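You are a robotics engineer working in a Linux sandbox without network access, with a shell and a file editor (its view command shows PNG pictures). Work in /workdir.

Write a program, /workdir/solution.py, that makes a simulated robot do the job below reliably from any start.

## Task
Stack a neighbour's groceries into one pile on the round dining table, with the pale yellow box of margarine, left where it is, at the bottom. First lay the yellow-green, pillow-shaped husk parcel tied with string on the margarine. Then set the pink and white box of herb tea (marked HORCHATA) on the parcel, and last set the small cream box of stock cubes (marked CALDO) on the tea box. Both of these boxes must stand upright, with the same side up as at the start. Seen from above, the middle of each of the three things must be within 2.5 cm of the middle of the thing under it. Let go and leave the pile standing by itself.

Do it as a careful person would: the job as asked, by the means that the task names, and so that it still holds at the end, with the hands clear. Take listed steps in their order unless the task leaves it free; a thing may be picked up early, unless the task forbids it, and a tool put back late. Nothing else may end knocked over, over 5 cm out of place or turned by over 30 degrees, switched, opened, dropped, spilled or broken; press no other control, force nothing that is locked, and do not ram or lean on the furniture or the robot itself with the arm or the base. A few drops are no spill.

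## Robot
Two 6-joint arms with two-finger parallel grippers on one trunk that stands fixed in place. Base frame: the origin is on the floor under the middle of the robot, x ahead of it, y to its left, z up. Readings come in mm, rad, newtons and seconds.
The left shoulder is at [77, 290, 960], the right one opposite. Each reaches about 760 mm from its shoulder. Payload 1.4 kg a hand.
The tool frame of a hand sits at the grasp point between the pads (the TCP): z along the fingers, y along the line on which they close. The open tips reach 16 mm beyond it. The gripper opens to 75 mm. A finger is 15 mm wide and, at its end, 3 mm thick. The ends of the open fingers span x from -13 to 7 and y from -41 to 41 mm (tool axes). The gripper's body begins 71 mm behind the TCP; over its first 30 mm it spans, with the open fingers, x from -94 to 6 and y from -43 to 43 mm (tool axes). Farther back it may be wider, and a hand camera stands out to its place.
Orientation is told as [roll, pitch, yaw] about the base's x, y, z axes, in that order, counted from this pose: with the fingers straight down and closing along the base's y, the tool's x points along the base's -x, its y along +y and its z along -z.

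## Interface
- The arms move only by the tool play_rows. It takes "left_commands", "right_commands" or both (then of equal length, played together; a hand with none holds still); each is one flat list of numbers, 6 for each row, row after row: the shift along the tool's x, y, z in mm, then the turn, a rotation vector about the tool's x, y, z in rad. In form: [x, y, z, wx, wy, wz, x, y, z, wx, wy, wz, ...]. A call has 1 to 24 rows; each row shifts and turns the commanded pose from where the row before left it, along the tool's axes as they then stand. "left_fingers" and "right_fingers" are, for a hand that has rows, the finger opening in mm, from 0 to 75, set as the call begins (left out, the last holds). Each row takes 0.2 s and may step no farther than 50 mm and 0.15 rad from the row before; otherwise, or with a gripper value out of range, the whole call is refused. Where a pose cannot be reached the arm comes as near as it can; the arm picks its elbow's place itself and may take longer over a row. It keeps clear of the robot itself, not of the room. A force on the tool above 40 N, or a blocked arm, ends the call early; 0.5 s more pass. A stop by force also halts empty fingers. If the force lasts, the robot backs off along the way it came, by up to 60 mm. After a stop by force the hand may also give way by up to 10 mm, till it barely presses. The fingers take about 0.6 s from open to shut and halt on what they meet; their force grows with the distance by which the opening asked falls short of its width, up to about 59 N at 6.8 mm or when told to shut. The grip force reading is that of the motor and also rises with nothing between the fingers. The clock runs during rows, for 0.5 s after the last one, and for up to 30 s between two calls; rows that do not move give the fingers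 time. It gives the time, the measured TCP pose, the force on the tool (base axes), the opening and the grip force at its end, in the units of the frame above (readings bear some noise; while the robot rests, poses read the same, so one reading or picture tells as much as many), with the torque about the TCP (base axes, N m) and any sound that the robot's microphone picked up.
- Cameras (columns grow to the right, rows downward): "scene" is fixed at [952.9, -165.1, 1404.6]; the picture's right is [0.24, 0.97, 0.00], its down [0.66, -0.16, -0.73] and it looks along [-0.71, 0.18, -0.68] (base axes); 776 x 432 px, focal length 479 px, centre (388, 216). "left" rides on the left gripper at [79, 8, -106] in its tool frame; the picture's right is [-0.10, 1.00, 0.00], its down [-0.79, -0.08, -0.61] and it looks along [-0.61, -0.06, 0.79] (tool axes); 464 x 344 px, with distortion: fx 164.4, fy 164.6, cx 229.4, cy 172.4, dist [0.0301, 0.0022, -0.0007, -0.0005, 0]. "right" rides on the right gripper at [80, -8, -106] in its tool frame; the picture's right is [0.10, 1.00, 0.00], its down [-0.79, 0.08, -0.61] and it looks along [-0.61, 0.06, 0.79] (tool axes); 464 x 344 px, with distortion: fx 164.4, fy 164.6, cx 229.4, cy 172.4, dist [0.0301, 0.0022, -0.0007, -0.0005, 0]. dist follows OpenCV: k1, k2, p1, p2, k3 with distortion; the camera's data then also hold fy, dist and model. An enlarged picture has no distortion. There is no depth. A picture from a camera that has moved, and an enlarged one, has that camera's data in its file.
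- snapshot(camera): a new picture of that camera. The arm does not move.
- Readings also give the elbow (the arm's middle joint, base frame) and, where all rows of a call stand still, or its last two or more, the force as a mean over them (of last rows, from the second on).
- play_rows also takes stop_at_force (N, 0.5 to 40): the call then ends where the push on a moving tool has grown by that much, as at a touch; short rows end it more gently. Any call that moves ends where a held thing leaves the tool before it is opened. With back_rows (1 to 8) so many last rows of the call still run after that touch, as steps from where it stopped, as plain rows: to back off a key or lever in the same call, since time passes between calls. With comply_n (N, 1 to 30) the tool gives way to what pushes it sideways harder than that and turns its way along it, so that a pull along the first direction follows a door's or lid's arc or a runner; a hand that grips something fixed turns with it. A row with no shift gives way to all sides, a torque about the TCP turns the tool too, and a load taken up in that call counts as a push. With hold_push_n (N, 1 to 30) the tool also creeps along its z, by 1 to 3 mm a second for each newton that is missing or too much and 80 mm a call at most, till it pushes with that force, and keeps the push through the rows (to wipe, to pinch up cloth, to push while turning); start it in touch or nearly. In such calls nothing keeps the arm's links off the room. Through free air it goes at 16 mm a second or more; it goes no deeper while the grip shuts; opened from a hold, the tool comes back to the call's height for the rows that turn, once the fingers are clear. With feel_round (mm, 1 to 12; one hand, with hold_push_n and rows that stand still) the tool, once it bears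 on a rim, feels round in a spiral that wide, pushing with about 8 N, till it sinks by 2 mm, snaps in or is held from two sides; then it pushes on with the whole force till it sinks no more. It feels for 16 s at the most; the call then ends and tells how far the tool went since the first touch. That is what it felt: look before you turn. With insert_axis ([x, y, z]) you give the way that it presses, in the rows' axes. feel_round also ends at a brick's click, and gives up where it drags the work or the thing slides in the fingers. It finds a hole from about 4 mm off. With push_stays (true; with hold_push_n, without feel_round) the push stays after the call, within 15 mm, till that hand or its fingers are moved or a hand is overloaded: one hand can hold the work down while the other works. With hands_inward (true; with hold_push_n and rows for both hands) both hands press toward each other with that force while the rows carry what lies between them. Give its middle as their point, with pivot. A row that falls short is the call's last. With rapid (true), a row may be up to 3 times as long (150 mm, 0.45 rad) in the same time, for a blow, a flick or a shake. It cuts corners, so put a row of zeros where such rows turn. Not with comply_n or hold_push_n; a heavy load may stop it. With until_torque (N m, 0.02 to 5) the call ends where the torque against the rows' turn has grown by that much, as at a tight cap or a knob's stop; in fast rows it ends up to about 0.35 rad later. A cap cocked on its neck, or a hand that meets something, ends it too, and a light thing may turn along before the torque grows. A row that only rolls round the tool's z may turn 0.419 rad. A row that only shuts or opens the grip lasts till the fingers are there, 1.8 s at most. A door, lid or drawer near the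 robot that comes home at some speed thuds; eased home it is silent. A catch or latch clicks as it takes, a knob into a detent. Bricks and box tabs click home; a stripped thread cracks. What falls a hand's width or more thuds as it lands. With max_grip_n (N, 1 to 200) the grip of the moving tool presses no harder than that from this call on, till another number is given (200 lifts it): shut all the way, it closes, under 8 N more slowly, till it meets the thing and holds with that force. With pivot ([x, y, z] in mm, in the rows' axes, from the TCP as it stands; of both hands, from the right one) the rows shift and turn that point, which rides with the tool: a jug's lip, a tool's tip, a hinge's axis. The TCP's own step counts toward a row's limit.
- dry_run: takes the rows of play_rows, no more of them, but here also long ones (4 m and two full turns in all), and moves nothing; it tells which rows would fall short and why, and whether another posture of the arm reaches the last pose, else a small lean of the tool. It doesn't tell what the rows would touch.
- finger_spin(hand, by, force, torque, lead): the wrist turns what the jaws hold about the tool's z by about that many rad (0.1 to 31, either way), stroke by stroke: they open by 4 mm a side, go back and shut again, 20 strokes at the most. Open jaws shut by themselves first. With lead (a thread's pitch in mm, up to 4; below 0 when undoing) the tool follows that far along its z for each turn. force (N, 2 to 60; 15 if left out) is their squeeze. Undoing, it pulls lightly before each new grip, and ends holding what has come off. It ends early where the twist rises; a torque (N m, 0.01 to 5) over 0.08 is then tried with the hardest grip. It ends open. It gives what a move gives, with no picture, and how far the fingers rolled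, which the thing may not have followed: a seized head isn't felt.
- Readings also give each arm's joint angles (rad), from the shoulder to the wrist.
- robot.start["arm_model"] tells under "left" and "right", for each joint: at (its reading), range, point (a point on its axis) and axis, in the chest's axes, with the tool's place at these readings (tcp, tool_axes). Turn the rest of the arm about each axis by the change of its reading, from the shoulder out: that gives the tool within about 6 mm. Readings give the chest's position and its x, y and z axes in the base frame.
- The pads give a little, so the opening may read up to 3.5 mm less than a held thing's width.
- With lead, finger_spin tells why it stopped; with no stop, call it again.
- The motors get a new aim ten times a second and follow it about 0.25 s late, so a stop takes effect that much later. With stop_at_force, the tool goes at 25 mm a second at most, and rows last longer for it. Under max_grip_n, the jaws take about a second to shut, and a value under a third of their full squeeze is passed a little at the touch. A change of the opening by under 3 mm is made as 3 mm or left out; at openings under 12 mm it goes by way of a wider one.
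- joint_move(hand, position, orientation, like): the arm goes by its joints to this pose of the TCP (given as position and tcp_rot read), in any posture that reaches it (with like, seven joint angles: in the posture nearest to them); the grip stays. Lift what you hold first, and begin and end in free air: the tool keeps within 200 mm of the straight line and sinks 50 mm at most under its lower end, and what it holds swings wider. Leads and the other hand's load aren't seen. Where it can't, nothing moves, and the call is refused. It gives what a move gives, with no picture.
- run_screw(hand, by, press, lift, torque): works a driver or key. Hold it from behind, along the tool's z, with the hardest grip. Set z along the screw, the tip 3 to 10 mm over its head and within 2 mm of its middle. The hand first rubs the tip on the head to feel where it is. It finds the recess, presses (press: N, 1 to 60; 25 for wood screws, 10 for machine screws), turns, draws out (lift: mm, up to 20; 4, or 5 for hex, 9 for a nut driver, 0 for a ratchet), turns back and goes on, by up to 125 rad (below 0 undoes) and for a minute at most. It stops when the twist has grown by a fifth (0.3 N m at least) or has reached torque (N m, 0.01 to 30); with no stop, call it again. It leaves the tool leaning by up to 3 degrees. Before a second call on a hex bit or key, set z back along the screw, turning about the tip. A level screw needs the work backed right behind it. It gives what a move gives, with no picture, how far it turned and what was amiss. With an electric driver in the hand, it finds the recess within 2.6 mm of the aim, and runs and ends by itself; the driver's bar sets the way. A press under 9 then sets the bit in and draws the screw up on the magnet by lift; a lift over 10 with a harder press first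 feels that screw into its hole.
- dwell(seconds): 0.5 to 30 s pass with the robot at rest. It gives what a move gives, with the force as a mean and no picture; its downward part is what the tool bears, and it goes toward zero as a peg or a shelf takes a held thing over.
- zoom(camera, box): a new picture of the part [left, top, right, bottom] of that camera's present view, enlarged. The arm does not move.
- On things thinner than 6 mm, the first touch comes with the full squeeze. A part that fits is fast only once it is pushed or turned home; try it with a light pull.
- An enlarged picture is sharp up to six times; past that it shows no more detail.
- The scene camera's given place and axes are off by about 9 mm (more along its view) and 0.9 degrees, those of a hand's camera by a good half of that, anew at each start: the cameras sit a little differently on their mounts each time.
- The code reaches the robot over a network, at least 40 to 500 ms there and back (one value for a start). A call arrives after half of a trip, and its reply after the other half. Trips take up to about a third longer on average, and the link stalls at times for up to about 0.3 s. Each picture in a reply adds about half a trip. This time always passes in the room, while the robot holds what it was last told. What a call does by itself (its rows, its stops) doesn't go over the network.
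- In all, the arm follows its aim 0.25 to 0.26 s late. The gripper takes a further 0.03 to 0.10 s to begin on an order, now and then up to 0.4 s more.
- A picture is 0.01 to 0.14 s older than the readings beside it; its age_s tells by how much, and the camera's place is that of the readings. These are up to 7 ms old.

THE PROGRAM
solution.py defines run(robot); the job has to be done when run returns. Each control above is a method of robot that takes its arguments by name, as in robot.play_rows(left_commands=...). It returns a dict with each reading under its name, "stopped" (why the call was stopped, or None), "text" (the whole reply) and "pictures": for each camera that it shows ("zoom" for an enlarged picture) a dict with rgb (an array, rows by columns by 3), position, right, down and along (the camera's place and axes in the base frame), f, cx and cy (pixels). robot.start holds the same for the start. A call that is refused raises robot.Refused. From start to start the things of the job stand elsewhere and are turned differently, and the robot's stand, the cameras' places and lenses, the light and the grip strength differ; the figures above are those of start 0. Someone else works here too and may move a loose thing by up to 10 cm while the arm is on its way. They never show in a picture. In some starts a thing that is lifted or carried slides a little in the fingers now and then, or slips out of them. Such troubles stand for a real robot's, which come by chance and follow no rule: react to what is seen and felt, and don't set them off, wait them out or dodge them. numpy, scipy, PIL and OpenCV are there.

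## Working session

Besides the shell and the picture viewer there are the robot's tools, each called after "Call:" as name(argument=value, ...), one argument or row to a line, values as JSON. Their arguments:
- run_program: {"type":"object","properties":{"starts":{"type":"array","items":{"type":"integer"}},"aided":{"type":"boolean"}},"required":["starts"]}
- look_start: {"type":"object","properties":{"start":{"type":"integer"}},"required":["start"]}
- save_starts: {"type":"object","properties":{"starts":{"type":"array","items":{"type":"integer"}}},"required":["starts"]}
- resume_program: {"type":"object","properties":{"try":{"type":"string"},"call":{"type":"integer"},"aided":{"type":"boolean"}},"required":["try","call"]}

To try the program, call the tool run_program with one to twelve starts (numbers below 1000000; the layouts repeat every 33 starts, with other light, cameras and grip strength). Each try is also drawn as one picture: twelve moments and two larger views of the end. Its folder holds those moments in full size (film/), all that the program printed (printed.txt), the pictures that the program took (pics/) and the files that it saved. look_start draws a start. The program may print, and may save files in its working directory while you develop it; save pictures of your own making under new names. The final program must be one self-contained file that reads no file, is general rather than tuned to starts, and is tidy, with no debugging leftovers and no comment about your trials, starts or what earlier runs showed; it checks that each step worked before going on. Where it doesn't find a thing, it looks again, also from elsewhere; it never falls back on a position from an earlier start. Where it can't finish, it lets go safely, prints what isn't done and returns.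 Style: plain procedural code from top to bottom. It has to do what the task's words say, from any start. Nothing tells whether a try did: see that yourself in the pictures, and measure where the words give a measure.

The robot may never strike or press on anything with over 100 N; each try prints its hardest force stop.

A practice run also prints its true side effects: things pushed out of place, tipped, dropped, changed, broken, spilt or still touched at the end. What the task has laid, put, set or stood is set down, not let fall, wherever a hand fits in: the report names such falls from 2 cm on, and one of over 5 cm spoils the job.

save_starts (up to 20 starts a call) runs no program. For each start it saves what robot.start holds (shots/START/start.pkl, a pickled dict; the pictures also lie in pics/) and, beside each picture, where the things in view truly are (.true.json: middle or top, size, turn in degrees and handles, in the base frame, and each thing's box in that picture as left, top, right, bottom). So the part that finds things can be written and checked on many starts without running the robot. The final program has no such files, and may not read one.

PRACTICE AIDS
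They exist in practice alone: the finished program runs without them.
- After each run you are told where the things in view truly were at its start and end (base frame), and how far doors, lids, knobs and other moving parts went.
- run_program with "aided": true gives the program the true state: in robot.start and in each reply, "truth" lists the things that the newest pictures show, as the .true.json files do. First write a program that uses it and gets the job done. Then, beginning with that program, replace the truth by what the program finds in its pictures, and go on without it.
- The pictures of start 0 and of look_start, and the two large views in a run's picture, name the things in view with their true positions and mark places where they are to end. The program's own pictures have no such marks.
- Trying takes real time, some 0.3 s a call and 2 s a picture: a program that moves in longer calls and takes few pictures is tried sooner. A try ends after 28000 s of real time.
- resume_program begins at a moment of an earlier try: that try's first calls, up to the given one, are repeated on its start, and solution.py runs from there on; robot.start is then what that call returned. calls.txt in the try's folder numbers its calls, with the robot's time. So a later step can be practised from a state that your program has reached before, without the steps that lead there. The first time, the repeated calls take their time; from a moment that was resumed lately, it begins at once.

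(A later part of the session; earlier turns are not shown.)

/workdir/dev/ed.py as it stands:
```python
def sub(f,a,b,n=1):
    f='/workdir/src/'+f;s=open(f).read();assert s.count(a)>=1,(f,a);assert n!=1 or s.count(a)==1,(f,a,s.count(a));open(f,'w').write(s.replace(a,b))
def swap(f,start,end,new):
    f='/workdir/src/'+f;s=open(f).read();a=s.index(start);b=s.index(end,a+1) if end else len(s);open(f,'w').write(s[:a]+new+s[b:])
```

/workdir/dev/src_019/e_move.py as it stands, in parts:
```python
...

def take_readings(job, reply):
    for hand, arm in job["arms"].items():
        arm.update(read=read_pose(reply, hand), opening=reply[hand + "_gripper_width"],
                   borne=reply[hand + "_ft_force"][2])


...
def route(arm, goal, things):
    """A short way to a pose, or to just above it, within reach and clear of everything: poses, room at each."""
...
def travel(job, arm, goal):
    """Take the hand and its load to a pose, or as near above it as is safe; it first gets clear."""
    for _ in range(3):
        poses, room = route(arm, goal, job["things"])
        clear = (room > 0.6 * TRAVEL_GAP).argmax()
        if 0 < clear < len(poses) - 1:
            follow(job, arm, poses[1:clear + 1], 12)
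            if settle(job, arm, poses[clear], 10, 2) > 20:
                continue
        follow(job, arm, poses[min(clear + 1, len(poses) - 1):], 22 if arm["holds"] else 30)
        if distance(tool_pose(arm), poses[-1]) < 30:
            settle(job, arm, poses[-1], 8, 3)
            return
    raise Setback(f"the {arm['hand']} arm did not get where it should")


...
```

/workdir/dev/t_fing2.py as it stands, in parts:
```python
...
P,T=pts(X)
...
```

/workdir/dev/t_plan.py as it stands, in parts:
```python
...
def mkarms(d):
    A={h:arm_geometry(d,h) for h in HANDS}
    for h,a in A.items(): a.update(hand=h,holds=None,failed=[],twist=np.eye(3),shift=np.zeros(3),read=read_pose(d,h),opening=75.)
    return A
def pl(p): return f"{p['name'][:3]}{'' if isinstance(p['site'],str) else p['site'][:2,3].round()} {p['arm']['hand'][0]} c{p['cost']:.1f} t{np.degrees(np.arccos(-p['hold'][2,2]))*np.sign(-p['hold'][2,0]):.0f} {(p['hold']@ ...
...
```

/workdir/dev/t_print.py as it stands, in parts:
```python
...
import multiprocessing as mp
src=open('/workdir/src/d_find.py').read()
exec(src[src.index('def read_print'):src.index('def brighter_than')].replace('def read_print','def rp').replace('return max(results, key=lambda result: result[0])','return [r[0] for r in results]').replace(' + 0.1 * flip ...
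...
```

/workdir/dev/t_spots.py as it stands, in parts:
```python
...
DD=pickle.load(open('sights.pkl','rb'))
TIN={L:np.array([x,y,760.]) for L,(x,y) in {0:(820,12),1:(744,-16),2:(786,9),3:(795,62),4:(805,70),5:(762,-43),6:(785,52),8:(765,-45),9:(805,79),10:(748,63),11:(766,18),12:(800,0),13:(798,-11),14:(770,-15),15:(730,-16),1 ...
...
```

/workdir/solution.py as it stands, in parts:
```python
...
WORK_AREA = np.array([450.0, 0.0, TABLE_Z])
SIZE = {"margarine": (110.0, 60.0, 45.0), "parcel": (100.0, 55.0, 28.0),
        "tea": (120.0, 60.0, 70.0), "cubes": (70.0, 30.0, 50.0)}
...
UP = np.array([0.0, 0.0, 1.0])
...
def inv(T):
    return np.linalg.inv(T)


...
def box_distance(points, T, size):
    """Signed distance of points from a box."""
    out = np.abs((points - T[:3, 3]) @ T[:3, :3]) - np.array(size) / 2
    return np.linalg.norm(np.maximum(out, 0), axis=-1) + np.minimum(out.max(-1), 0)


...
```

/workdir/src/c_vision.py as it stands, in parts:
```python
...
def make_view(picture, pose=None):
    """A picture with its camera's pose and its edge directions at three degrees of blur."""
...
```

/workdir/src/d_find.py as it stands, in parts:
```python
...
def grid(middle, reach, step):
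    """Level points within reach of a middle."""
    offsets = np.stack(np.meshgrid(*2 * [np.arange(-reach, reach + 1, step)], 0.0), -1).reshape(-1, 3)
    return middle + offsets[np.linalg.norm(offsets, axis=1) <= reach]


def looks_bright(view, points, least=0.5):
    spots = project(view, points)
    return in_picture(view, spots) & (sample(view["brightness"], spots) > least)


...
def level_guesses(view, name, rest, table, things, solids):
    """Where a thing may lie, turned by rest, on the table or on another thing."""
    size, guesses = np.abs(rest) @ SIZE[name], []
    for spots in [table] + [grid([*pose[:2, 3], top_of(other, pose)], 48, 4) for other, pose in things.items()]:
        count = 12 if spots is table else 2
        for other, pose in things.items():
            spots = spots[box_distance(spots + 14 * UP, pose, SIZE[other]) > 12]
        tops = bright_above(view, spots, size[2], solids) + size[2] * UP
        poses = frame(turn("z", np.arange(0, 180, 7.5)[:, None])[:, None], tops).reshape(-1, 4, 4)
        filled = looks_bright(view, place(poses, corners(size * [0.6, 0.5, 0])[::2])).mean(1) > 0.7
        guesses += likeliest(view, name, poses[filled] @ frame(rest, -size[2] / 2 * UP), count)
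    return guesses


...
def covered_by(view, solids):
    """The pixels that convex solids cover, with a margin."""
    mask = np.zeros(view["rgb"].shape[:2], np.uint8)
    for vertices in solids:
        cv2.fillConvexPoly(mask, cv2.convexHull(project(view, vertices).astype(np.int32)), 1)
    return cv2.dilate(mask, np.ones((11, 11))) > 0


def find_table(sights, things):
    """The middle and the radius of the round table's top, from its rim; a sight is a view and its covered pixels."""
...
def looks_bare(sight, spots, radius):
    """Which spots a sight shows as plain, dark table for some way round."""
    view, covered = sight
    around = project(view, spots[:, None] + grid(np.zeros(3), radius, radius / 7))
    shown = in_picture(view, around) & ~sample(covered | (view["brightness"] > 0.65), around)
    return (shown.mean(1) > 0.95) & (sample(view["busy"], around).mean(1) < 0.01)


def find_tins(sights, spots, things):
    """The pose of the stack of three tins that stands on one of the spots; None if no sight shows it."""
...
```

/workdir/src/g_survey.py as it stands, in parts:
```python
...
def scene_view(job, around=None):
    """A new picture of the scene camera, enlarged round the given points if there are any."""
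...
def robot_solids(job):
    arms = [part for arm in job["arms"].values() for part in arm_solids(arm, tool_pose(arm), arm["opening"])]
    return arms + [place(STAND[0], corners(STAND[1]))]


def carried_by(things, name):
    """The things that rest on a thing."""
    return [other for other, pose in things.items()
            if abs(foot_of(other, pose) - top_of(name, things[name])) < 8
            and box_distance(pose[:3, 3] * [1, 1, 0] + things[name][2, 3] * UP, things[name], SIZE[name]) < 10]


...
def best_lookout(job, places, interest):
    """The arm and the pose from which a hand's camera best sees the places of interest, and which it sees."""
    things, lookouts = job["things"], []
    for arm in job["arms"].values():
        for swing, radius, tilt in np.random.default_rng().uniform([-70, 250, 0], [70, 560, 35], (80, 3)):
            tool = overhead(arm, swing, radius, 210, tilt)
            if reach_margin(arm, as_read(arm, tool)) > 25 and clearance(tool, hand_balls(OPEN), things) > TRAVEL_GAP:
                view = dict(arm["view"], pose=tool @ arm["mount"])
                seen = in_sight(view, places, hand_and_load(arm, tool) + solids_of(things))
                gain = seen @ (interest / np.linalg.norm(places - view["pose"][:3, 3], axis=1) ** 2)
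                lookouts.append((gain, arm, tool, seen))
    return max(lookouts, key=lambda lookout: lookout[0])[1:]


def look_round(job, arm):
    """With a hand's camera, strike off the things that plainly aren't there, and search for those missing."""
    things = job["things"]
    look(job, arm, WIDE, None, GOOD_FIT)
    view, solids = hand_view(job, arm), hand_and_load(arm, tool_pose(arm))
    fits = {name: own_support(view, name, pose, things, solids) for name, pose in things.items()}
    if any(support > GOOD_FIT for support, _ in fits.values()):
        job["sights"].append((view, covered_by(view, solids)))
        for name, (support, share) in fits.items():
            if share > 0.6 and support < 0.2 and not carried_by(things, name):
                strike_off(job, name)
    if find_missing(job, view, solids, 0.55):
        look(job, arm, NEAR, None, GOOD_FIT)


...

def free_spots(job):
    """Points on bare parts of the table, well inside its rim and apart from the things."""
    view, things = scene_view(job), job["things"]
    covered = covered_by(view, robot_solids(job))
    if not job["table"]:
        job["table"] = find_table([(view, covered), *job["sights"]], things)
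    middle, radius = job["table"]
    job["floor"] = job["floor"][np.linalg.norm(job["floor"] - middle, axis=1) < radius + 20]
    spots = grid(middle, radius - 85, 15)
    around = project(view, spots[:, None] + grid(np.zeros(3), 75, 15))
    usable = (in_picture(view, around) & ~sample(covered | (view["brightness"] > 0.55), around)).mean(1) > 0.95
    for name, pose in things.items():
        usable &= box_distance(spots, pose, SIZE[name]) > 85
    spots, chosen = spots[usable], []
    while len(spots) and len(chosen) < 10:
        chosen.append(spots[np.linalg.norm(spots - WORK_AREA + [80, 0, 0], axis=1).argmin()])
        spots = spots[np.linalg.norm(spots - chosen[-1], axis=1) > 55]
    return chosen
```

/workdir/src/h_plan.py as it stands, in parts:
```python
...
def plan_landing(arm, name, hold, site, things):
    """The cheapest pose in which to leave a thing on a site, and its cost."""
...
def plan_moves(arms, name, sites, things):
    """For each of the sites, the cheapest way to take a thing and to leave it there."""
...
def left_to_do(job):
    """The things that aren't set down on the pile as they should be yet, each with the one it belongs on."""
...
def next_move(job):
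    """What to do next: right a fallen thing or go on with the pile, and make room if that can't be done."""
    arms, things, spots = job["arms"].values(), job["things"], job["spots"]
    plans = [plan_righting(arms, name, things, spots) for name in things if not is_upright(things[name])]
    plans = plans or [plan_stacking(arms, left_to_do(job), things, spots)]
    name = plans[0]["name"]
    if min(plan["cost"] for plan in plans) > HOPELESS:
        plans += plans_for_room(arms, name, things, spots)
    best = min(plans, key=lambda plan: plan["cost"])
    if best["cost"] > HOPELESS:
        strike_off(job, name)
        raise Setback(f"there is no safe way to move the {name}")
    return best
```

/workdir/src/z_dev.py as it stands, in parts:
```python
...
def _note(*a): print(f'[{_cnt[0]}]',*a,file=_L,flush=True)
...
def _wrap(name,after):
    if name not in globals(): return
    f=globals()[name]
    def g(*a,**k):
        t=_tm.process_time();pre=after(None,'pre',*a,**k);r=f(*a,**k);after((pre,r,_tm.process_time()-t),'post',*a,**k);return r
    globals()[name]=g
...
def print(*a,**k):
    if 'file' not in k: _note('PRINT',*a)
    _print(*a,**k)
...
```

```bash
cd /workdir && cat src/k_job.py src/z_dev.py; cat build.sh; cat dev/t_plan.py dev/t_survey.py dev/ed.py dev/lib.py dev/t_spots.py
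```

```text
# ---------------------------------------------------------------- handling

def pick_up(job, plan):
    """Take a thing, steering by the hand's camera, and lift it a little."""
    arm, name, things = plan["arm"], plan["name"], job["things"]

    def grasp(gap):
        return backed(things[name] @ plan["grasp"], gap)

    def check(spreads, least):
        if not look(job, arm, spreads, name, least):
            strike_off(job, name)
            raise Setback(f"the hand's camera does not find the {name} where expected")

    travel(job, arm, raised(grasp(60), 55))
    check(WIDE, GOOD_FIT)
    read_print(job, arm["view"], name, hand_and_load(arm, tool_pose(arm)))
    plan.update(plan_moves([arm], name, [plan["site"]], things)[0])
    if plan["cost"] > HOPELESS:
        raise Setback(f"the {name} can't be taken as planned")
    if abs(arm["opening"] - plan["opening"]) > 3:
        set_fingers(job, arm, plan["opening"])
    _, slope, steepness, height = grasp(0)[2]
    clear = (top_of(name, things[name]) + 28 + abs(slope) * OPEN / 2 - height) / max(0.5, -steepness)
    travel(job, arm, grasp(clear + 30))
    for _ in range(3):
        settle(job, arm, grasp(clear), 4)
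        check(NEAR, FAIR_FIT)
        settle(job, arm, grasp(clear - 5), 2.5)
        if feel_down(job, arm, [grasp(gap) for gap in (0.55 * clear, 10, 3)]):
            check(FINE, FAIR_FIT)
            if settle(job, arm, grasp(0), 2.5, 3) < 9:
                break
    else:
        arm["failed"].append(grasp(0))
        raise Setback(f"the fingers did not get round the {name}")
    set_fingers(job, arm, 0, max_grip_n=GRIP_FORCE[name])
    play(job, arm, np.zeros((3, 6)))
    if abs(arm["opening"] - width_in(name, inv(plan["hold"]))) > 8:
        arm["failed"].append(grasp(0))
        raise Setback(f"the fingers missed the {name}")
    off_plan = step_of(inv(tool_pose(arm)) @ things.pop(name) @ plan["grasp"])
    job["handled"][name] = None
    arm["holds"], arm["grip"] = name, nudge(off_plan * [1, 0, 1, 0, 1, 0]) @ inv(plan["hold"])
    settle(job, arm, raised(tool_pose(arm), 30), 8)
    locate_load(arm, hand_view(job, arm))


def viewpoint(job, arm, tool, names):
    """A pose above and beside a tool pose from which the camera sees much of some things, past its load."""
    def merit(pose):
        bodies = bodies_in(dict(arm["view"], pose=pose @ arm["mount"]), job, hand_and_load(arm, pose), 0.15)
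        shown = sum(len(bodies[name][1]) for name in names if name in bodies)
        inside_rim = job["table"][1] - np.linalg.norm(pose[:2, 3] - job["table"][0][:2])
        return (shown - 0.15 * distance(pose, tool_pose(arm)) - 100 * shortfall(inside_rim, 120)
                - 300 * shortfall(reach_margin(arm, as_read(arm, pose)), 30))

    return max((raised(tool @ frame(p=(0, side, -back)), 45) for side in (-90, 0, 90) for back in (0, 50)), key=merit)


def lower_until_it_rests(job, arm, height):
    """Sink in small steps until the hand stops following or feels that its load is borne."""
    gaps = [tool_pose(arm)[2, 3] - height]
    while gaps[-1] > -14 and len(gaps) < 14:
        follow(job, arm, [raised(tool_pose(arm), -np.clip(gaps[-1], 3, 6))], 3)
        gaps.append(tool_pose(arm)[2, 3] - height)
        slowed = gaps[-1] < 2 and gaps[-2] - gaps[-1] < 1.5
        stuck = len(gaps) > 3 and gaps[-4] - gaps[-1] < 3
        if slowed or stuck or arm["borne"] > 3.5:
            return
    arm["failed"].append(tool_pose(arm))
    raise Setback(f"the {arm['holds']} did not come to rest")


def let_go(job, arm, opening):
    arm["holds"] = None
    set_fingers(job, arm, opening)
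    follow(job, arm, [backed(tool_pose(arm), 95)], 12)


def set_down(job, arm, site):
    """Set the held thing on a site, steering by the hand's camera, let go and look how it stands."""
    name, things = arm["holds"], job["things"]
    below = site if isinstance(site, str) else None

    def tool_above(gap):
        goal = frame(landing["goal"][:3, :3], landings(name, site, things)[0][0, :3, 3])
        return raised(goal @ inv(arm["grip"]), gap)

    def check(spreads, least):
        if not look(job, arm, spreads, below, least):
            raise Setback(f"the hand's camera does not find the {below} where expected")

    landing = plan_landing(arm, name, inv(arm["grip"]), site, things)
    if below:
        travel(job, arm, viewpoint(job, arm, tool_above(0), PILE[:PILE.index(name)]))
        check(WIDE, 0.9 * GOOD_FIT)
        landing = plan_landing(arm, name, inv(arm["grip"]), site, things)
        if landing["cost"] > HOPELESS:
            raise Setback(f"the {name} can't be set on the {below} with this grip")
    travel(job, arm, tool_above(35))
    check(NEAR, NO_FIT if below else GOOD_FIT)
    for _ in range(3):
        settle(job, arm, tool_above(18), 3, 3)
        check(FINE, NO_FIT)
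        for gap in (10, 5):
            follow(job, arm, [tool_above(gap)], 5)
        check(FINE, NO_FIT)
        askew = np.linalg.norm(step_of(inv(tool_pose(arm)) @ tool_above(0))[3:])
        if np.linalg.norm((tool_pose(arm) - tool_above(0))[:2, 3]) < (6 if below else 15) and askew < 6:
            break
    lower_until_it_rests(job, arm, tool_above(0)[2, 3])
    middle = (tool_pose(arm) @ arm["grip"])[:2, 3]
    things[name] = frame(landing["goal"][:3, :3], [*middle, landing["goal"][2, 3]])
    job["doubt"][name], job["handled"][name] = UNSURE, below
    let_go(job, arm, release_opening(name, inv(arm["grip"])))
    look(job, arm, NEAR, name, FAIR_FIT)
    job["doubt"][name] += 1


def back_out(job, plan):
    """After a setback: put what the hand still holds back, or on a free spot, and draw the hand clear."""
    arm, name = plan["arm"], plan["name"]
    sites = [plan["origin"]] + [standing(name, rest_of(plan["origin"]), spot) for spot in job["spots"]]
    for _ in range(min(3, len(sites))):
        try:
            play(job, arm, np.zeros((3, 6)))
            if not arm["holds"]:
                break
            costs = [plan_landing(arm, name, inv(arm["grip"]), site, job["things"])["cost"]
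                     - 5 * (site is plan["origin"]) for site in sites]
            return set_down(job, arm, sites.pop(np.argmin(costs)))
        except Setback as trouble:
            print(trouble)
    let_go(job, arm, plan["opening"])


def move_thing(job, plan):
    arm, pose, job["begun"] = plan["arm"], job["things"][plan["name"]], True
    plan["origin"] = standing(plan["name"], rest_of(pose), [*pose[:2, 3], foot_of(plan["name"], pose)])
    try:
        pick_up(job, plan)
        set_down(job, arm, plan["site"])
    except Setback as trouble:
        print(trouble)
        job["mishap"] = tool_pose(arm)[:3, 3]
        back_out(job, plan)
        job["doubt"] = dict.fromkeys(PILE, UNSURE)


# ---------------------------------------------------------------- the job

def set_up(robot):
    """What is known at the start: the arms, how their cameras sit, and what the scene camera shows."""
    job = {"robot": robot, "arms": {hand: arm_geometry(robot.start, hand) for hand in HANDS},
           "things": {}, "doubt": {}, "top_seen": {}, "lost": {}, "checked": set(), "refuted": [],
           "begun": False, "handled": {}, "mishap": WORK_AREA,
           "sights": [], "table": None, "floor": grid(WORK_AREA, 520, 4), "spots": [],
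           "scene": make_view(robot.start["pictures"]["scene"]), "scene_error": np.eye(4), "scene_set": False}
    take_readings(job, robot.start)
    for hand, arm in job["arms"].items():
        view = make_view(robot.start["pictures"][hand])
        arm.update(hand=hand, holds=None, failed=[], twist=np.eye(3), shift=np.zeros(3), view=view,
                   nominal=inv(arm["read"]) @ view["pose"])
        calibrate_mount(arm, view)
    scan_scene(job)
    for arm in job["arms"].values():
        look_round(job, arm)
    return job


def run(robot):
    job = set_up(robot)
    things, idle_rounds = job["things"], 0
    for moves_left in range(MOST_MOVES, -1, -1):
        try:
            survey(job)
            if not left_to_do(job) or moves_left == 0:
                break
            missing = [name for name in PILE if name not in things]
            if missing:
                raise Setback("not found: " + ", ".join(missing))
            job["spots"] = free_spots(job)
            move_thing(job, next_move(job))
        except (Setback, robot.Refused) as trouble:
            print(trouble)
            idle_rounds += 1
            if idle_rounds == 4:
                break
    for name, below in left_to_do(job):
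        print(f"Not done: setting the {name} on the {below}.")
    if not left_to_do(job):
        print("The pile stands.")


# ---- DEV TAIL (not part of the final program)
import pickle as _pk, time as _tm, traceback as _tb
np.set_printoptions(precision=1,suppress=True,linewidth=220)
_N={'humita in its husk':'parcel','box of margarine':'margarine','box of herb tea':'tea','box of stock cubes':'cubes'}
_L=open('dev.txt','w');_J={};_R=[];_TR={};_cnt=[0,0]
def _note(*a): print(f'[{_cnt[0]}]',*a,file=_L,flush=True)
def _truth(L): return {_N[t['name']]:frame(turn('z',t['yaw']+90*(_N[t['name']]=='parcel')),[*t['centre'][:2],sum(t['foot_top_z'])/2]) for t in L if t['name'] in _N}
import os as _os
_S=int(_os.getcwd().split('start')[-1].split('_')[0]) if 'start' in _os.getcwd() else 0
_rng=np.random.default_rng(_S);_FORCE=_S<66 and _S!=50
_D={'name':_rng.choice(['cubes']*5+['tea']*5+['parcel']*2),'at':_rng.uniform(90,380)} if _FORCE else {}
def _drop(robot,kw):
    h='left' if 'left_commands' in kw else 'right';arm=_J['job']['arms'][h] if _J else None
    if not(_D and arm and arm['holds']==_D['name']): return robot.play_rows(**kw)
    rows=np.reshape(kw[h+'_commands'],(-1,6));cum=np.cumsum(np.linalg.norm(rows[:,:3],axis=1))
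    if cum[-1]<_D['at']: _D['at']-=cum[-1];return robot.play_rows(**kw)
    k=max(1,int(np.searchsorted(cum,_D['at'])));_D.clear();w=arm['opening']
    robot.play_rows(**{h+'_commands':rows[:k].ravel().tolist()})
    r=robot.play_rows(**{h+'_commands':rows[k:k+3].ravel().tolist() or [0]*6,h+'_fingers':min(75,w+7)})
    _note('FORCED DROP at',r[h+'_position']);_cnt[0]+=2
    return robot.play_rows(**{h+'_commands':[0]*24,h+'_fingers':0})
class _Proxy:
    def __init__(s,r): s._r=r;s.start=r.start;s.Refused=r.Refused;_TR.update(_truth(r.start.get('truth') or []));_R.append(('start',{},r.start))
    def __getattr__(s,k):
        def f(**kw):
            _cnt[0]+=1;r=_drop(s._r,kw) if k=='play_rows' else getattr(s._r,k)(**kw);_R.append((k,kw,r))
            if r.get('truth'):
                _TR.update(_truth(r['truth']))
                if k!='play_rows': _note('   truth',' '.join(f"{_N[t['name']][0]}{t['centre'][:2]}z{t['foot_top_z'][0]}y{t['yaw']}t{t['tilt']}" for t in r['truth'] if t['name'] in _N))
            if k=='play_rows':
                h='left' if 'left_commands' in kw else 'right'
                if r['stopped'] or h+'_fingers' in kw or not any(kw[h+'_commands']): _note('   rows',h,{a:b for a,b in kw.items() if 'commands' not in a},'w',r[h+'_gripper_width'],'F',r[h+'_finger_force'],r['stopped'] or '')
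                x=[a for a in r if not(a.startswith(('left_','right_','chest','left joints','right joints')) or a in('clock','stopped','text','taken','truth','pictures'))]
                if x: _note('   extra',{a:r[a] for a in x})
            return r
        return f
def _wrap(name,after):
    if name not in globals(): return
    f=globals()[name]
    def g(*a,**k):
        t=_tm.process_time();pre=after(None,'pre',*a,**k);r=f(*a,**k);after((pre,r,_tm.process_time()-t),'post',*a,**k);return r
    globals()[name]=g
def _draw(view,items,tag):
    k=2 if view['rgb'].shape[1]<500 else 1
    im=cv2.resize((255*(view['rgb'][:,:,::-1]/255)**.75).astype(np.uint8),None,fx=k,fy=k,interpolation=cv2.INTER_CUBIC)
    for n,T,col in items:
        P,_,face=outline(n,place(inv(T),view['pose'][None,:3,3])[0],6.)
        for u in pixels(view,place(inv(view['pose'])@T,P[face])):
            if abs(u).max()<3000: cv2.circle(im,tuple(int(v) for v in ((u+.5)*k-.5)*4),4,col,-1,cv2.LINE_AA,2)
    cv2.putText(im,f'{_cnt[0]} {tag}',(5,im.shape[0]-10),0,.8,(0,255,0),2);_cnt[1]+=1
    cv2.imwrite(f'dev_{_cnt[0]:03d}_{_cnt[1]:03d}.jpg',im)
def _f(x,w,job,arm,wp,stride):
    if w=='pre': return tool_pose(arm)
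    T=tool_pose(arm);G=wp[-1];r=_R[-1][2]
    _note('follow',arm['hand'][0],'d',(G-x[0])[:3,3],'err',(T-G)[:3,3],step_of(T@inv(G))[3:],'z%.1f'%T[2,3],'F',r[arm['hand']+'_ft_force'],'w%.1f'%arm['opening'],'m%.0f'%reach_margin(arm,arm['read']))
_wrap('follow',_f)
def _f(x,w,job,arm,view,spreads):
    if w=='pre': return tool_pose(arm)
    T,fits,poses=x[1];seen={k:(fits[k],poses[k]) for k in fits};view=dict(view,pose=T@arm['mount'])
    _note('FIX',arm['hand'][0],spreads[0][0],'chg',(T-x[0])[:3,3],step_of(T@inv(x[0]))[3:],'shift',(T-arm['read'])[:3,3],step_of(T@inv(arm['read']))[3:],' '.join('%s%.2f'%(k[0],v[0]) for k,v in seen.items()),'%.1fs'%x[2])
    _draw(view,[(n,seen[n][1] if n in seen else P,(0,0,255)) for n,P in job['things'].items()]+([(arm['holds'],T@arm['grip'],(255,0,0))] if arm['holds'] else []),'fix')
_wrap('locate_hand',_f)
def _f(x,w,arm,view):
    if w=='pre': return arm['grip'].copy()
    T=tool_pose(arm)@arm['grip']
    _note('LOAD',arm['holds'],'chg',step_of(arm['grip']@inv(x[0])),'%.2f'%x[1],'at',T[:3,3],'foot%.1f'%foot_of(arm['holds'],T),'tilt%.1f'%np.degrees(np.arccos(min(1,abs(T[2,:3]).max()))))
    _draw(dict(view,pose=arm['mount']),[(arm['holds'],arm['grip'],(255,0,0))],'load')
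_wrap('locate_load',_f)
def _yaw(T): return np.degrees(np.arctan2(T[1,0],T[0,0]))
def _rs(T): return ['','Y+','X-','DN','Y-','X+'][int(np.argmax([r[2]@T[2,:3] for r in RESTS]))]+('' if abs(T[2,:3]).max()>.98 else 'L%.0f'%np.degrees(np.arccos(abs(T[2,:3]).max())))
def _st(s): return s if isinstance(s,str) else '%s%s'%(s[:3,3].round(),_rs(s))
def _pl(p): return (p['name'],p['arm']['hand'],'to',_st(p['site']),'cost%.1f'%p['cost'],'tilt%.0f'%(np.degrees(np.arccos(-(p['goal']@p['hold'])[2,2]))*np.sign(-(p['goal']@p['hold'])[2,0])),'w%.0f'%width_in(p['name'],inv(p['hold'])),p['hold'][:3,3],p['opening'],'yaw%.0f'%_yaw(p['goal']),'LEAN%.0f'%np.linalg.norm(step_of(inv(p['grasp'])@p['hold'])[3:]))
def _th(job): return ' '.join('%s%s%.0f%s~%.1f'%(k[0],v[:3,3],_yaw(v),_rs(v),job['doubt'][k])+('/%.2f'%job['top_seen'][k] if k in BOXES else '') for k,v in job['things'].items())
def _f(x,w,job,plan):
    _note('=== PICK' if w=='pre' else 'picked',*_pl(plan))
_wrap('pick_up',_f)
def _f(x,w,job,arm,site):
    if w=='pre': _note('=== SET',arm['holds'],_st(site))
    else: _note('things',_th(job))
_wrap('set_down',_f)
def _f(x,w,job,view,*a):
    if w=='post': _note('SCENE',_th(job),'%.1fs'%x[2]);_draw(view,[(n,P,(0,0,255)) for n,P in job['things'].items()],'scene')
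_wrap('confirm',_f)
def _f(x,w,view,name,*a):
    if w=='post': _note('search',name,*['%.2f %s'%(l,_st(P)) for l,P in sorted(x[1],key=lambda m:-m[0])[:2]],'%.1fs'%x[2])
_wrap('search',_f)
def _f(x,w,job):
    if w=='post': _note('spots',*[p[:2].round() for p in x[1]],'%.1fs'%x[2])
_wrap('free_spots',_f)
def _f(x,w,arm,name,hold,site,things):
    if w=='post' and arm['holds']: _note('landing cost %.1f yaw %.0f'%(x[1]['cost'],_yaw(x[1]['goal'])))
_wrap('plan_landing',_f)
def _f(x,w,arm,goal,things):
    if w=='post':
        P,room=x[1];_note('route n%d room %.0f..%.0f..%.0f margin %.0f top %.0f endlift %.0f %.1fs'%(len(P),room[0],room.min(),room[-1],reach_margin(arm,as_read(arm,P)).min(),P[:,2,3].max(),P[-1,2,3]-goal[2,3],x[2]))
_wrap('route',_f)
def _f(x,w,job):
    _J['job']=job
_wrap('survey',_f)
def _f(x,w,job,name):
    if w=='pre': _note('STRIKE',name,_st(job['things'][name]))
_wrap('strike_off',_f)
def _f(x,w,*a):
    if w=='post': _note('table',x[1])
_wrap('find_table',_f)
_run=run;_print=print
def print(*a,**k):
    if 'file' not in k: _note('PRINT',*a)
    _print(*a,**k)
def run(robot):
    try: _run(_Proxy(robot))
    except Exception: _note(_tb.format_exc());raise
    finally: _pk.dump(_R,open('log.pkl','wb'))
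#!/bin/bash
# build.sh [final]: concatenate the parts; without "final" the dev tail is appended
cd /workdir
if [ "$1" = final ]; then cat src/[a-y]_*.py > solution.py; else cat src/[a-z]_*.py > solution.py; fi
python -m py_compile solution.py && wc -l solution.py
from lib import *
import multiprocessing as mp
def mkarms(d):
    A={h:arm_geometry(d,h) for h in HANDS}
    for h,a in A.items(): a.update(hand=h,holds=None,failed=[],twist=np.eye(3),shift=np.zeros(3),read=read_pose(d,h),opening=75.)
    return A
def pl(p): return f"{p['name'][:3]}{'' if isinstance(p['site'],str) else p['site'][:2,3].round()} {p['arm']['hand'][0]} c{p['cost']:.1f} t{np.degrees(np.arccos(-p['hold'][2,2]))*np.sign(-p['hold'][2,0]):.0f} {(p['hold']@[-2,0,6,1])[[0,2]].round()} o{p['opening']:.0f}".ljust(36)
def mkjob(d,W):
    class R:
        def snapshot(s,camera): return d
    return dict(robot=R(),arms=mkarms(d),things=dict(W),doubt=dict.fromkeys(PILE,SURE),top_seen=dict.fromkeys(PILE,1.),lost={},checked=set(),refuted=[],handled={},begun=False,sights=[],mishap=WORK_AREA,table=None,floor=grid(WORK_AREA,520,4),scene=make_view(d['pictures']['scene']),scene_error=np.eye(4),scene_set=True)
def one(s):
    d,W=load_start(s);job=mkjob(d,W);o=f'{s:2d} ';t=time.time();job['spots']=free_spots(job)
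    v=scene_view(job);im=canvas(v,1);c,R=find_table(v,W,covered_by(v,robot_solids(job)));dots(im,v,c+R*turn('z',np.arange(0,360,2.)[:,None])[:,:,0],(0,0,255),1)
    for p in job['spots']: dots(im,v,p+30*turn('z',np.arange(0,360,10.)[:,None])[:,:,0],(0,255,255),1)
    o+=f"n{len(job['spots'])} "
    for i in range(6):
        if not left_to_do(job): break
        try: p=next_move(job)
        except Setback as e: o+=str(e);break
        im0=d['pictures']['scene']['rgb']=np.array(d['pictures']['scene']['rgb']);im0[covered_by(v,[solid(p['name'],job['things'][p['name']])])]=30
        job['things'][p['name']]=p['goal'];job['handled'][p['name']]=p['site'] if isinstance(p['site'],str) else None;o+='| '+pl(p)
        if left_to_do(job): job['spots']=free_spots(job)
    cv2.putText(im,str(s),(5,25),0,.8,(0,255,255),2)
    return o+'%.0fs'%(time.time()-t),cv2.resize(im,None,fx=.5,fy=.5,interpolation=cv2.INTER_AREA)
if __name__=='__main__':
    ims=[]
    for o,im in mp.Pool(2).imap(one,[int(x) for x in sys.argv[1:]] or STARTS): print(o,flush=True);ims.append(im)
    sheet(ims,4)
from lib import *
from t_plan import mkarms
import multiprocessing as mp
def fakezoom(p,box):
    l,t,r,b=box;k=min(776/(r-l),776/(b-t),6);im=cv2.resize(np.asarray(p['rgb'])[t:b,l:r],None,fx=k,fy=k,interpolation=cv2.INTER_CUBIC)
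    return dict(p,rgb=im,f=p['f']*k,cx=(p['cx']-l)*k,cy=(p['cy']-t)*k)
def one(s):
    d,W=load_start(s);Z=None
    if s in DS: L=load_log(s);d=L[0][3];Z=pic(L[1][3])
    class R:
        n=0
        def snapshot(s,camera): return d
        def zoom(s,camera,box):
            R.n+=1
            return {'pictures':{'zoom':Z or fakezoom(d['pictures']['scene'],box)}}
    job=dict(robot=R(),arms=mkarms(d),things={},doubt={},scene=make_view(d['pictures']['scene']),scene_error=np.eye(4),scene_set=False,top_seen={},lost={},checked=set(),refuted=[],handled={},begun=False,sights=[],floor=grid(WORK_AREA,520,4));t=time.time()
    scan_scene(job);T=job['things'];o=f'{s:2d}{"z" if Z else " "} n{R.n} '
    E=np.array([(T[k]-W[k])[:2,3] for k in T]);P=np.array([W[k][:2,3] for k in T]);P-=P.mean(0);m=E.mean(0)
    a=(P[:,0]*E[:,1]-P[:,1]*E[:,0]).sum()/(P**2).sum();res=E-m-a*P[:,::-1]*[-1,1]
    o+=f'common {m} {np.degrees(a):4.1f} '+' '.join(f'{k[0]} {np.linalg.norm(r):.1f}/{(yaw_of(T[k])-yaw_of(W[k])-np.degrees(a)+90)%180-90:.1f}' for k,r in zip(T,res))+''.join(' MISS '+k for k in PILE if k not in T)+''.join(' TIPPED '+k for k in T if not is_upright(T[k]))+''.join(' UNSURE '+k for k in T if job['doubt'][k]>SURE)
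    v=scene_view(job);c,Rr=find_table(v,T,covered_by(v,robot_solids(job)));im=canvas(v,1);dots(im,v,c+Rr*turn('z',np.arange(0,360,2.)[:,None])[:,:,0],(0,0,255),1)
    cv2.putText(im,str(s),(5,25),0,.8,(0,255,255),2)
    return o+f' table {c[:2]} {time.time()-t:.0f}s',cv2.resize(im,None,fx=.5,fy=.5,interpolation=cv2.INTER_AREA)
if __name__=='__main__':
    ims=[]
    for o,im in mp.Pool(2).imap(one,[int(x) for x in sys.argv[1:]] or STARTS): print(o,flush=True);ims.append(im)
    sheet(ims,5)
def sub(f,a,b,n=1):
    f='/workdir/src/'+f;s=open(f).read();assert s.count(a)>=1,(f,a);assert n!=1 or s.count(a)==1,(f,a,s.count(a));open(f,'w').write(s.replace(a,b))
def swap(f,start,end,new):
    f='/workdir/src/'+f;s=open(f).read();a=s.index(start);b=s.index(end,a+1) if end else len(s);open(f,'w').write(s[:a]+new+s[b:])
import glob,pickle,json,os,sys,time
_g=globals()
for _f in sorted(glob.glob('/workdir/src/[a-y]_*.py')): exec(compile(open(_f).read(),_f,'exec'),_g)
np.set_printoptions(precision=1,suppress=True,linewidth=200)
NAMES={'humita in its husk':'parcel','box of margarine':'margarine','box of herb tea':'tea','box of stock cubes':'cubes'}
def truth(L): return {NAMES[t['name']]:frame(turn('z',t['yaw']+90*(NAMES[t['name']]=='parcel')),[*t['centre'][:2],sum(t['foot_top_z'])/2]) for t in L if t['name'] in NAMES}
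def load_start(s):
    return pickle.load(open(f'/workdir/shots/{s}/start.pkl','rb')),truth(json.load(open(f'/workdir/shots/{s}/pics/000_scene.true.json'))['things'])
STARTS=sorted(int(x) for x in os.listdir('/workdir/shots'))
DS=[0,2,3,4,9,12,14,22,23,25,27,28]
def load_log(s): return pickle.load(open(f'/workdir/runs/005_start{s}/log.pkl','rb'))
def pic(r): return list(r['pictures'].values())[0]
def canvas(view,k=2): return cv2.resize((255*(view['rgb'][:,:,::-1]/255)**.7).astype(np.uint8),None,fx=k,fy=k,interpolation=cv2.INTER_CUBIC)
def dots(im,view,P,col,k=2):
    for u in pixels(view,place(inv(view['pose']),P)):
        if abs(u).max()<3000: cv2.circle(im,tuple(int(v) for v in ((u+.5)*k-.5)*4),4,col,-1,cv2.LINE_AA,2)
def sheet(ims,n,f='/workdir/dev/v.png'):
    ims=list(ims)
    while len(ims)%n: ims.append(ims[0]*0)
    cv2.imwrite(f,np.vstack([np.hstack(ims[i:i+n]) for i in range(0,len(ims),n)]))
def yaw_of(T): return np.degrees(np.arctan2(T[1,0],T[0,0]))
from lib import *
import multiprocessing as mp
DD=pickle.load(open('sights.pkl','rb'))
TIN={L:np.array([x,y,760.]) for L,(x,y) in {0:(820,12),1:(744,-16),2:(786,9),3:(795,62),4:(805,70),5:(762,-43),6:(785,52),8:(765,-45),9:(805,79),10:(748,63),11:(766,18),12:(800,0),13:(798,-11),14:(770,-15),15:(730,-16),16:(755,12),17:(707,-275),18:(769,34),19:(735,60),20:(779,32),21:(834,-4),22:(782,40),23:(725,50),24:(765,33),25:(836,28),26:(768,42),27:(507,-475),28:(764,100),29:(725,58),30:(724,52),31:(769,97),32:(735,65)}.items()}
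def one(k):
    d=DD[k];mid,R=d['table'];tin=TIN[d['s']%33];S=[(make_view(p,T),c) for p,T,c in d['S']];t=time.time()
    spots=grid(mid,R-60,5);spots=spots[np.linalg.norm(spots-WORK_AREA,axis=1)<600]
    for n,P in d['W'].items(): spots=spots[box_distance(spots,P,SIZE[n])>45]
    T=find_tins(S,spots,d['W']);o=f"{d['s']%33:2d} {d['s']:3d} "+('none ' if T is None else 'e%3.0f '%np.linalg.norm((T[:3,3]-tin)[:2]))+'%.0fs '%(time.time()-t)
    spots=grid(mid,R-85,15);spots=spots[np.min([np.linalg.norm(spots[:,:2]-[77,y],axis=1) for y in(290,-290)],0)<620]
    for n,P in {**d['W'],**({} if T is None else {'tins':T})}.items(): spots=spots[box_distance(spots,P,SIZE[n])>85]
    B=[looks_bare(s,spots,75) for s in S]
    v,c=S[0];around=project(v,spots[:,None]+grid(np.zeros(3),75,15));old=(in_picture(v,around)&~sample(c|(v['brightness']>0.55),around)).mean(1)>.95
    for b in (old,B[0],np.any(B,0)):
        sp=spots[b];o+='| n%3d dtin %3.0f '%(len(sp),np.linalg.norm(sp-tin,axis=1).min() if len(sp) else 0)
    return o
if __name__=='__main__':
    for o in mp.Pool(2).imap(one,sorted(range(len(DD)),key=lambda k:DD[k]['s']%33)): print(o,flush=True)
```

```bash
cd /workdir/dev && cp -r ../src src_020 && cat > /tmp/e1.py <<'EOF'
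from ed import *
swap('g_survey.py','def free_spots(job):',None,'''def map_table(job, sights):
    """Find the table's rim and the stack of tins that stands on it beside the things."""
    middle, radius = job["table"] = find_table(sights, job["things"])
    job["floor"] = job["floor"][np.linalg.norm(job["floor"] - middle, axis=1) < radius + 20]
    spots = apart_from(grid(middle, radius - 60, 5), job["things"], 45)
    tins = find_tins(sights, spots[np.linalg.norm(spots - WORK_AREA, axis=1) < 600], job["things"])
    if tins is not None:
        job["clutter"]["tins"] = tins


def free_spots(job):
    """Points on bare parts of the table, well inside its rim; those that the scene camera sees come first."""
    view = scene_view(job)
    sights = [(view, covered_by(view, robot_solids(job))), *job["sights"]]
    if not job["table"]:
        map_table(job, sights)
    middle, radius = job["table"]
    spots, chosen = apart_from(grid(middle, radius - 85, 15), obstacles(job), 85), []
    bare = np.array([looks_bare(sight, spots, 75) for sight in sights])
    costs = np.linalg.norm(spots - WORK_AREA + [80, 0, 0], axis=1) + 100 * ~bare[0]
    for i in np.argsort(costs):
        if len(chosen) < 10 and bare[:, i].any() and all(np.linalg.norm(spots[i] - spot) > 55 for spot in chosen):
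            chosen.append(spots[i])
    return chosen
''')
sub('d_find.py','''def looks_bright(''','''def apart_from(points, things, gap):
    for name, pose in things.items():
        points = points[box_distance(points, pose, SIZE[name]) > gap]
    return points


def looks_bright(''')
sub('d_find.py','''        for other, pose in things.items():
            spots = spots[box_distance(spots + 14 * UP, pose, SIZE[other]) > 12]
''','''        spots = apart_from(spots + 14 * UP, things, 12) - 14 * UP
''')
sub('e_move.py','''def take_readings(''','''def obstacles(job):
    return {**job["things"], **job["clutter"]}


def take_readings(''')
sub('e_move.py','route(arm, goal, job["things"])','route(arm, goal, obstacles(job))')
sub('g_survey.py','''    things, lookouts = job["things"], []
''','''    things, lookouts = obstacles(job), []
''')
sub('g_survey.py','''            if share > 0.6 and support < 0.2 and not carried_by(things, name):''','''            if share > 0.6 and support < 0.2 and not job["begun"]:''')
sub('g_survey.py','''    """With a hand's camera, strike off the things that plainly aren't there, and search for those missing."""''','''    """With a hand's camera, search for the missing things; before the first move, also strike off false finds."""''')
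sub('h_plan.py','job["arms"].values(), job["things"], job["spots"]','job["arms"].values(), obstacles(job), job["spots"]')
sub('k_job.py','plan_moves([arm], name, [plan["site"]], things)','plan_moves([arm], name, [plan["site"]], obstacles(job))')
sub('k_job.py','plan_landing(arm, name, inv(arm["grip"]), site, things)','plan_landing(arm, name, inv(arm["grip"]), site, obstacles(job))',2)
sub('k_job.py','plan_landing(arm, name, inv(arm["grip"]), site, job["things"])','plan_landing(arm, name, inv(arm["grip"]), site, obstacles(job))')
sub('k_job.py','''"sights": [], "table": None, "floor"''','''"sights": [], "table": None, "clutter": {}, "floor"''')
sub('z_dev.py','''_wrap('find_table',_f)''','''_wrap('find_table',_f)
def _f(x,w,*a):
    if w=='post': _note('tins',None if x[1] is None else x[1][:3,3])
_wrap('find_tins',_f)''')
EOF
PYTHONPATH=. python /tmp/e1.py && sed -i 's/sights=\[\],/sights=[],clutter={},/' t_plan.py t_survey.py && cat mk_sights.py; cd .. && ./build.sh final && awk 'length>120' solution.py
```

```text
# cache: per start, scene view + located hand views in the believed frame
from lib import *
import multiprocessing as mp, lib
D=pickle.load(open('views.pkl','rb'))
def extra(s,run):
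    R=pickle.load(open(f'/workdir/runs/{run:03d}_start{s}/log.pkl','rb'));st=R[0][2]
    k=next(i for i,r in enumerate(R) if r[0]=='snapshot' and r[1]['camera']=='scene' and i>6)
    return dict(s=s,start=st,W=truth(st['truth']),err=None,late=pic(R[k][2]),reply=[r[2] for r in R[:k] if r[0]=='play_rows'][-1])
def one(d):
    st=d['start']
    class R:
        start=st
        def snapshot(s,camera): return st
    lr=lib.look_round;lib.scan_scene=lambda job:None;lib.look_round=lambda job,arm:None
    job=set_up(R());lib.look_round=lr;lib.find_missing=lambda *a:False
    v=job['scene'];eye=v['pose'][:3,3];W={n:P.copy() for n,P in d['W'].items()}
    job['things'].update(W);job['doubt']=dict.fromkeys(PILE,SURE);job['top_seen']=dict.fromkeys(PILE,np.inf)
    if d['err'] is None:
        B=bodies_in(v,job,robot_solids(job),.3);E=align(v,list(B.values()),v['pose'],[9,9,14,.8,.8,.8],12000)['common']
    else: E=inv(d['err'])
    for n,P in W.items():
        q=(E@P)[:3,3];P[:3,3]=eye+(q-eye)*(P[2,3]-eye[2])/(q[2]-eye[2])
    for arm in job['arms'].values(): look_round(job,arm)
    S=[(st['pictures']['scene'],v['pose'],covered_by(v,robot_solids(job)))]
    if 'late' in d:
        take_readings(job,d['reply']);S=[(d['late'],v['pose'],covered_by(v,robot_solids(job)))]
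    for h,a in job['arms'].items():
        for vv,c in job['sights']:
            if vv is a['view']: S.append((st['pictures'][h],vv['pose'],c))
    sights=[(make_view(p,T),c) for p,T,c in S]
    return dict(s=d['s'],S=S,W=job['things'],table=find_table(sights,job['things']))
if __name__=='__main__':
    L=[extra(s,20) for s in (126,159,97,98,99,100,101,102,103)]+D
    pickle.dump(mp.Pool(2).map(one,L,1),open('sights.pkl','wb'))
1527 solution.py
```

```bash
cd /workdir/dev && cat > t_plan2.py <<'EOF'
from lib import *
import lib, multiprocessing as mp
from t_plan import mkarms, pl
from t_spots import DD, TIN
V={d['s']:d for d in pickle.load(open('views.pkl','rb'))}
def one(k):
    d=DD[k];s=d['s']
    st=V[s]['start'] if k>=9 else pickle.load(open(f'/workdir/runs/020_start{s}/log.pkl','rb'))[0][2]
    S=[(make_view(p,T),c) for p,T,c in d['S']];t=time.time()
    job=dict(robot=None,arms=mkarms(st),things={n:P.copy() for n,P in d['W'].items()},handled={},sights=S[1:],clutter={},table=None,floor=grid(WORK_AREA,520,4),refuted=[],lost={})
    lib.scene_view=lambda job:S[0][0]
    cb=lib.covered_by;lib.robot_solids=lambda job:None
    lib.covered_by=lambda v,sol:S[0][1] if sol is None else cb(v,sol)
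    o=f'{s%33:2d} {s:3d} '
    try:
        for i in range(6):
            if not left_to_do(job): break
            job['spots']=free_spots(job)
            if i==0: o+=f"n{len(job['spots'])} tins {'y' if job['clutter'] else '-'} dtin {min([np.linalg.norm(p-TIN[s%33]) for p in job['spots']],default=0):.0f} "
            p=next_move(job)
            job['things'][p['name']]=p['goal'];job['handled'][p['name']]=p['site'] if isinstance(p['site'],str) else None;o+='| '+pl(p)[:30].strip()+' '
    except Exception as e: o+=repr(e)
    lib.covered_by=cb
    return o+'%.0fs'%(time.time()-t)
if __name__=='__main__':
    K=[k for k in sorted(range(len(DD)),key=lambda k:DD[k]['s']%33) if len(sys.argv)<2 or str(DD[k]['s']%33) in sys.argv[1:]]
    for o in mp.Pool(2).imap(one,K): print(o,flush=True)
EOF
OMP_NUM_THREADS=1 timeout 570 python t_plan2.py 27 17 0 16 29
```

```text
 0  99 n10 tins y dtin 160 | cub[466. 216.] l c16.9 t25 [0. | par r c0.1 t25 [0. 2.] o75 | tea l c0.1 t30 [0. 5.] o75 | cub l c0.3 t35 [ 0. -3.] o58 57s
 0   0 n10 tins - dtin 415 | cub[464. 224.] l c15.1 t25 [0. | par r c0.1 t30 [0. 2.] o75 | tea l c0.2 t35 [0. 5.] o75 | cub l c0.5 t40 [ 0. -3.] o58 57s
 0  33 n10 tins y dtin 188 | cub[438. 234.] l c14.5 t25 [0. | par r c0.1 t30 [0. 2.] o75 | tea l c0.1 t30 [0. 5.] o75 | cub l c0.3 t35 [ 0. -3.] o58 68s
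 0  66 n10 tins - dtin 425 | cub[459. 236.] l c16.5 t25 [0. | par r c0.1 t30 [0. 2.] o75 | tea l c0.1 t30 [0. 5.] o75 | cub l c0.3 t35 [ 0. -3.] o58 61s
16  49 n10 tins y dtin 144 | par r c0.0 t25 [0. 2.] o75 | tea r c0.1 t30 [0. 5.] o75 | cub l c0.3 t30 [ 0. -3.] o58 24s
17  17 n10 tins - dtin 214 | par r c0.1 t20 [0. 2.] o75 | tea l c0.8 t45 [0. 5.] o75 | cub l c1.4 t45 [ 0. -3.] o58 20s
17  50 n10 tins y dtin 128 | par r c0.1 t20 [0. 2.] o75 | tea l c0.9 t45 [0. 5.] o75 | cub l c2.3 t50 [0. 5.] o58 23s
17  83 n10 tins - dtin 144 | par r c0.0 t25 [0. 2.] o75 | tea l c0.8 t45 [0. 5.] o75 | cub l c1.8 t45 [-10.  -3.] o58 20s
17 116 n10 tins y dtin 138 | par r c0.0 t25 [0. 2.] o75 | tea l c0.8 t45 [0. 5.] o75 | cub l c1.4 t45 [ 0. -3.] o58 18s
27 126 n10 tins y dtin 135 | par r c20.7 t0 [0. 2.] o64 | tea r c0.1 t25 [0. 5.] o75 | cub l c2.6 t50 [0. 5.] o58 63s
27 159 n10 tins y dtin 134 | cub[414.  -1.] r c0.2 t25 [ 0. | par r c19.6 t0 [0. 2.] o64 | tea r c0.1 t25 [0. 5.] o75 | cub r c0.2 t25 [ 0. -3.] o58 112s
27  27 n10 tins y dtin 152 | cub[430. -30.] r c0.2 t25 [ 0. | par r c20.4 t0 [0. 2.] o64 | tea r c0.1 t25 [0. 5.] o75 | cub r c0.2 t25 [ 0. -3.] o58 110s
27  93 n10 tins y dtin 185 | cub[384.  -7.] l c0.2 t25 [ 0. | par r c24.0 t0 [0. 2.] o64 | tea r c0.1 t25 [0. 5.] o75 | cub r c0.2 t25 [ 0. -3.] o58 108s
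29  29 n10 tins - dtin 386 | cub[316. 391.] l c0.2 t25 [ 0. | par r c0.0 t25 [0. 2.] o75 | tea l c3.4 t-10 [ 0. 13.] o75 | cub l c0.2 t25 [ 0. -3.] o58 59s
29  62 n10 tins - dtin 254 | cub[311. 328.] l c0.2 t25 [ 0. | par r c0.0 t25 [0. 2.] o75 | tea l c0.4 t10 [0. 5.] o75 | cub l c0.2 t25 [ 0. -3.] o58 50s
29  95 n10 tins y dtin 378 | cub[357. 331.] l c0.2 t25 [ 0. | par r c0.0 t25 [0. 2.] o75 | tea l c1.5 t-5 [0. 5.] o75 | cub l c0.2 t25 [ 0. -3.] o58 58s
```

```bash
cd /workdir && ./build.sh final && grep -c "DEV TAIL" solution.py; cp solution.py dev/solution_021.py
```

```text
1527 solution.py
0
```

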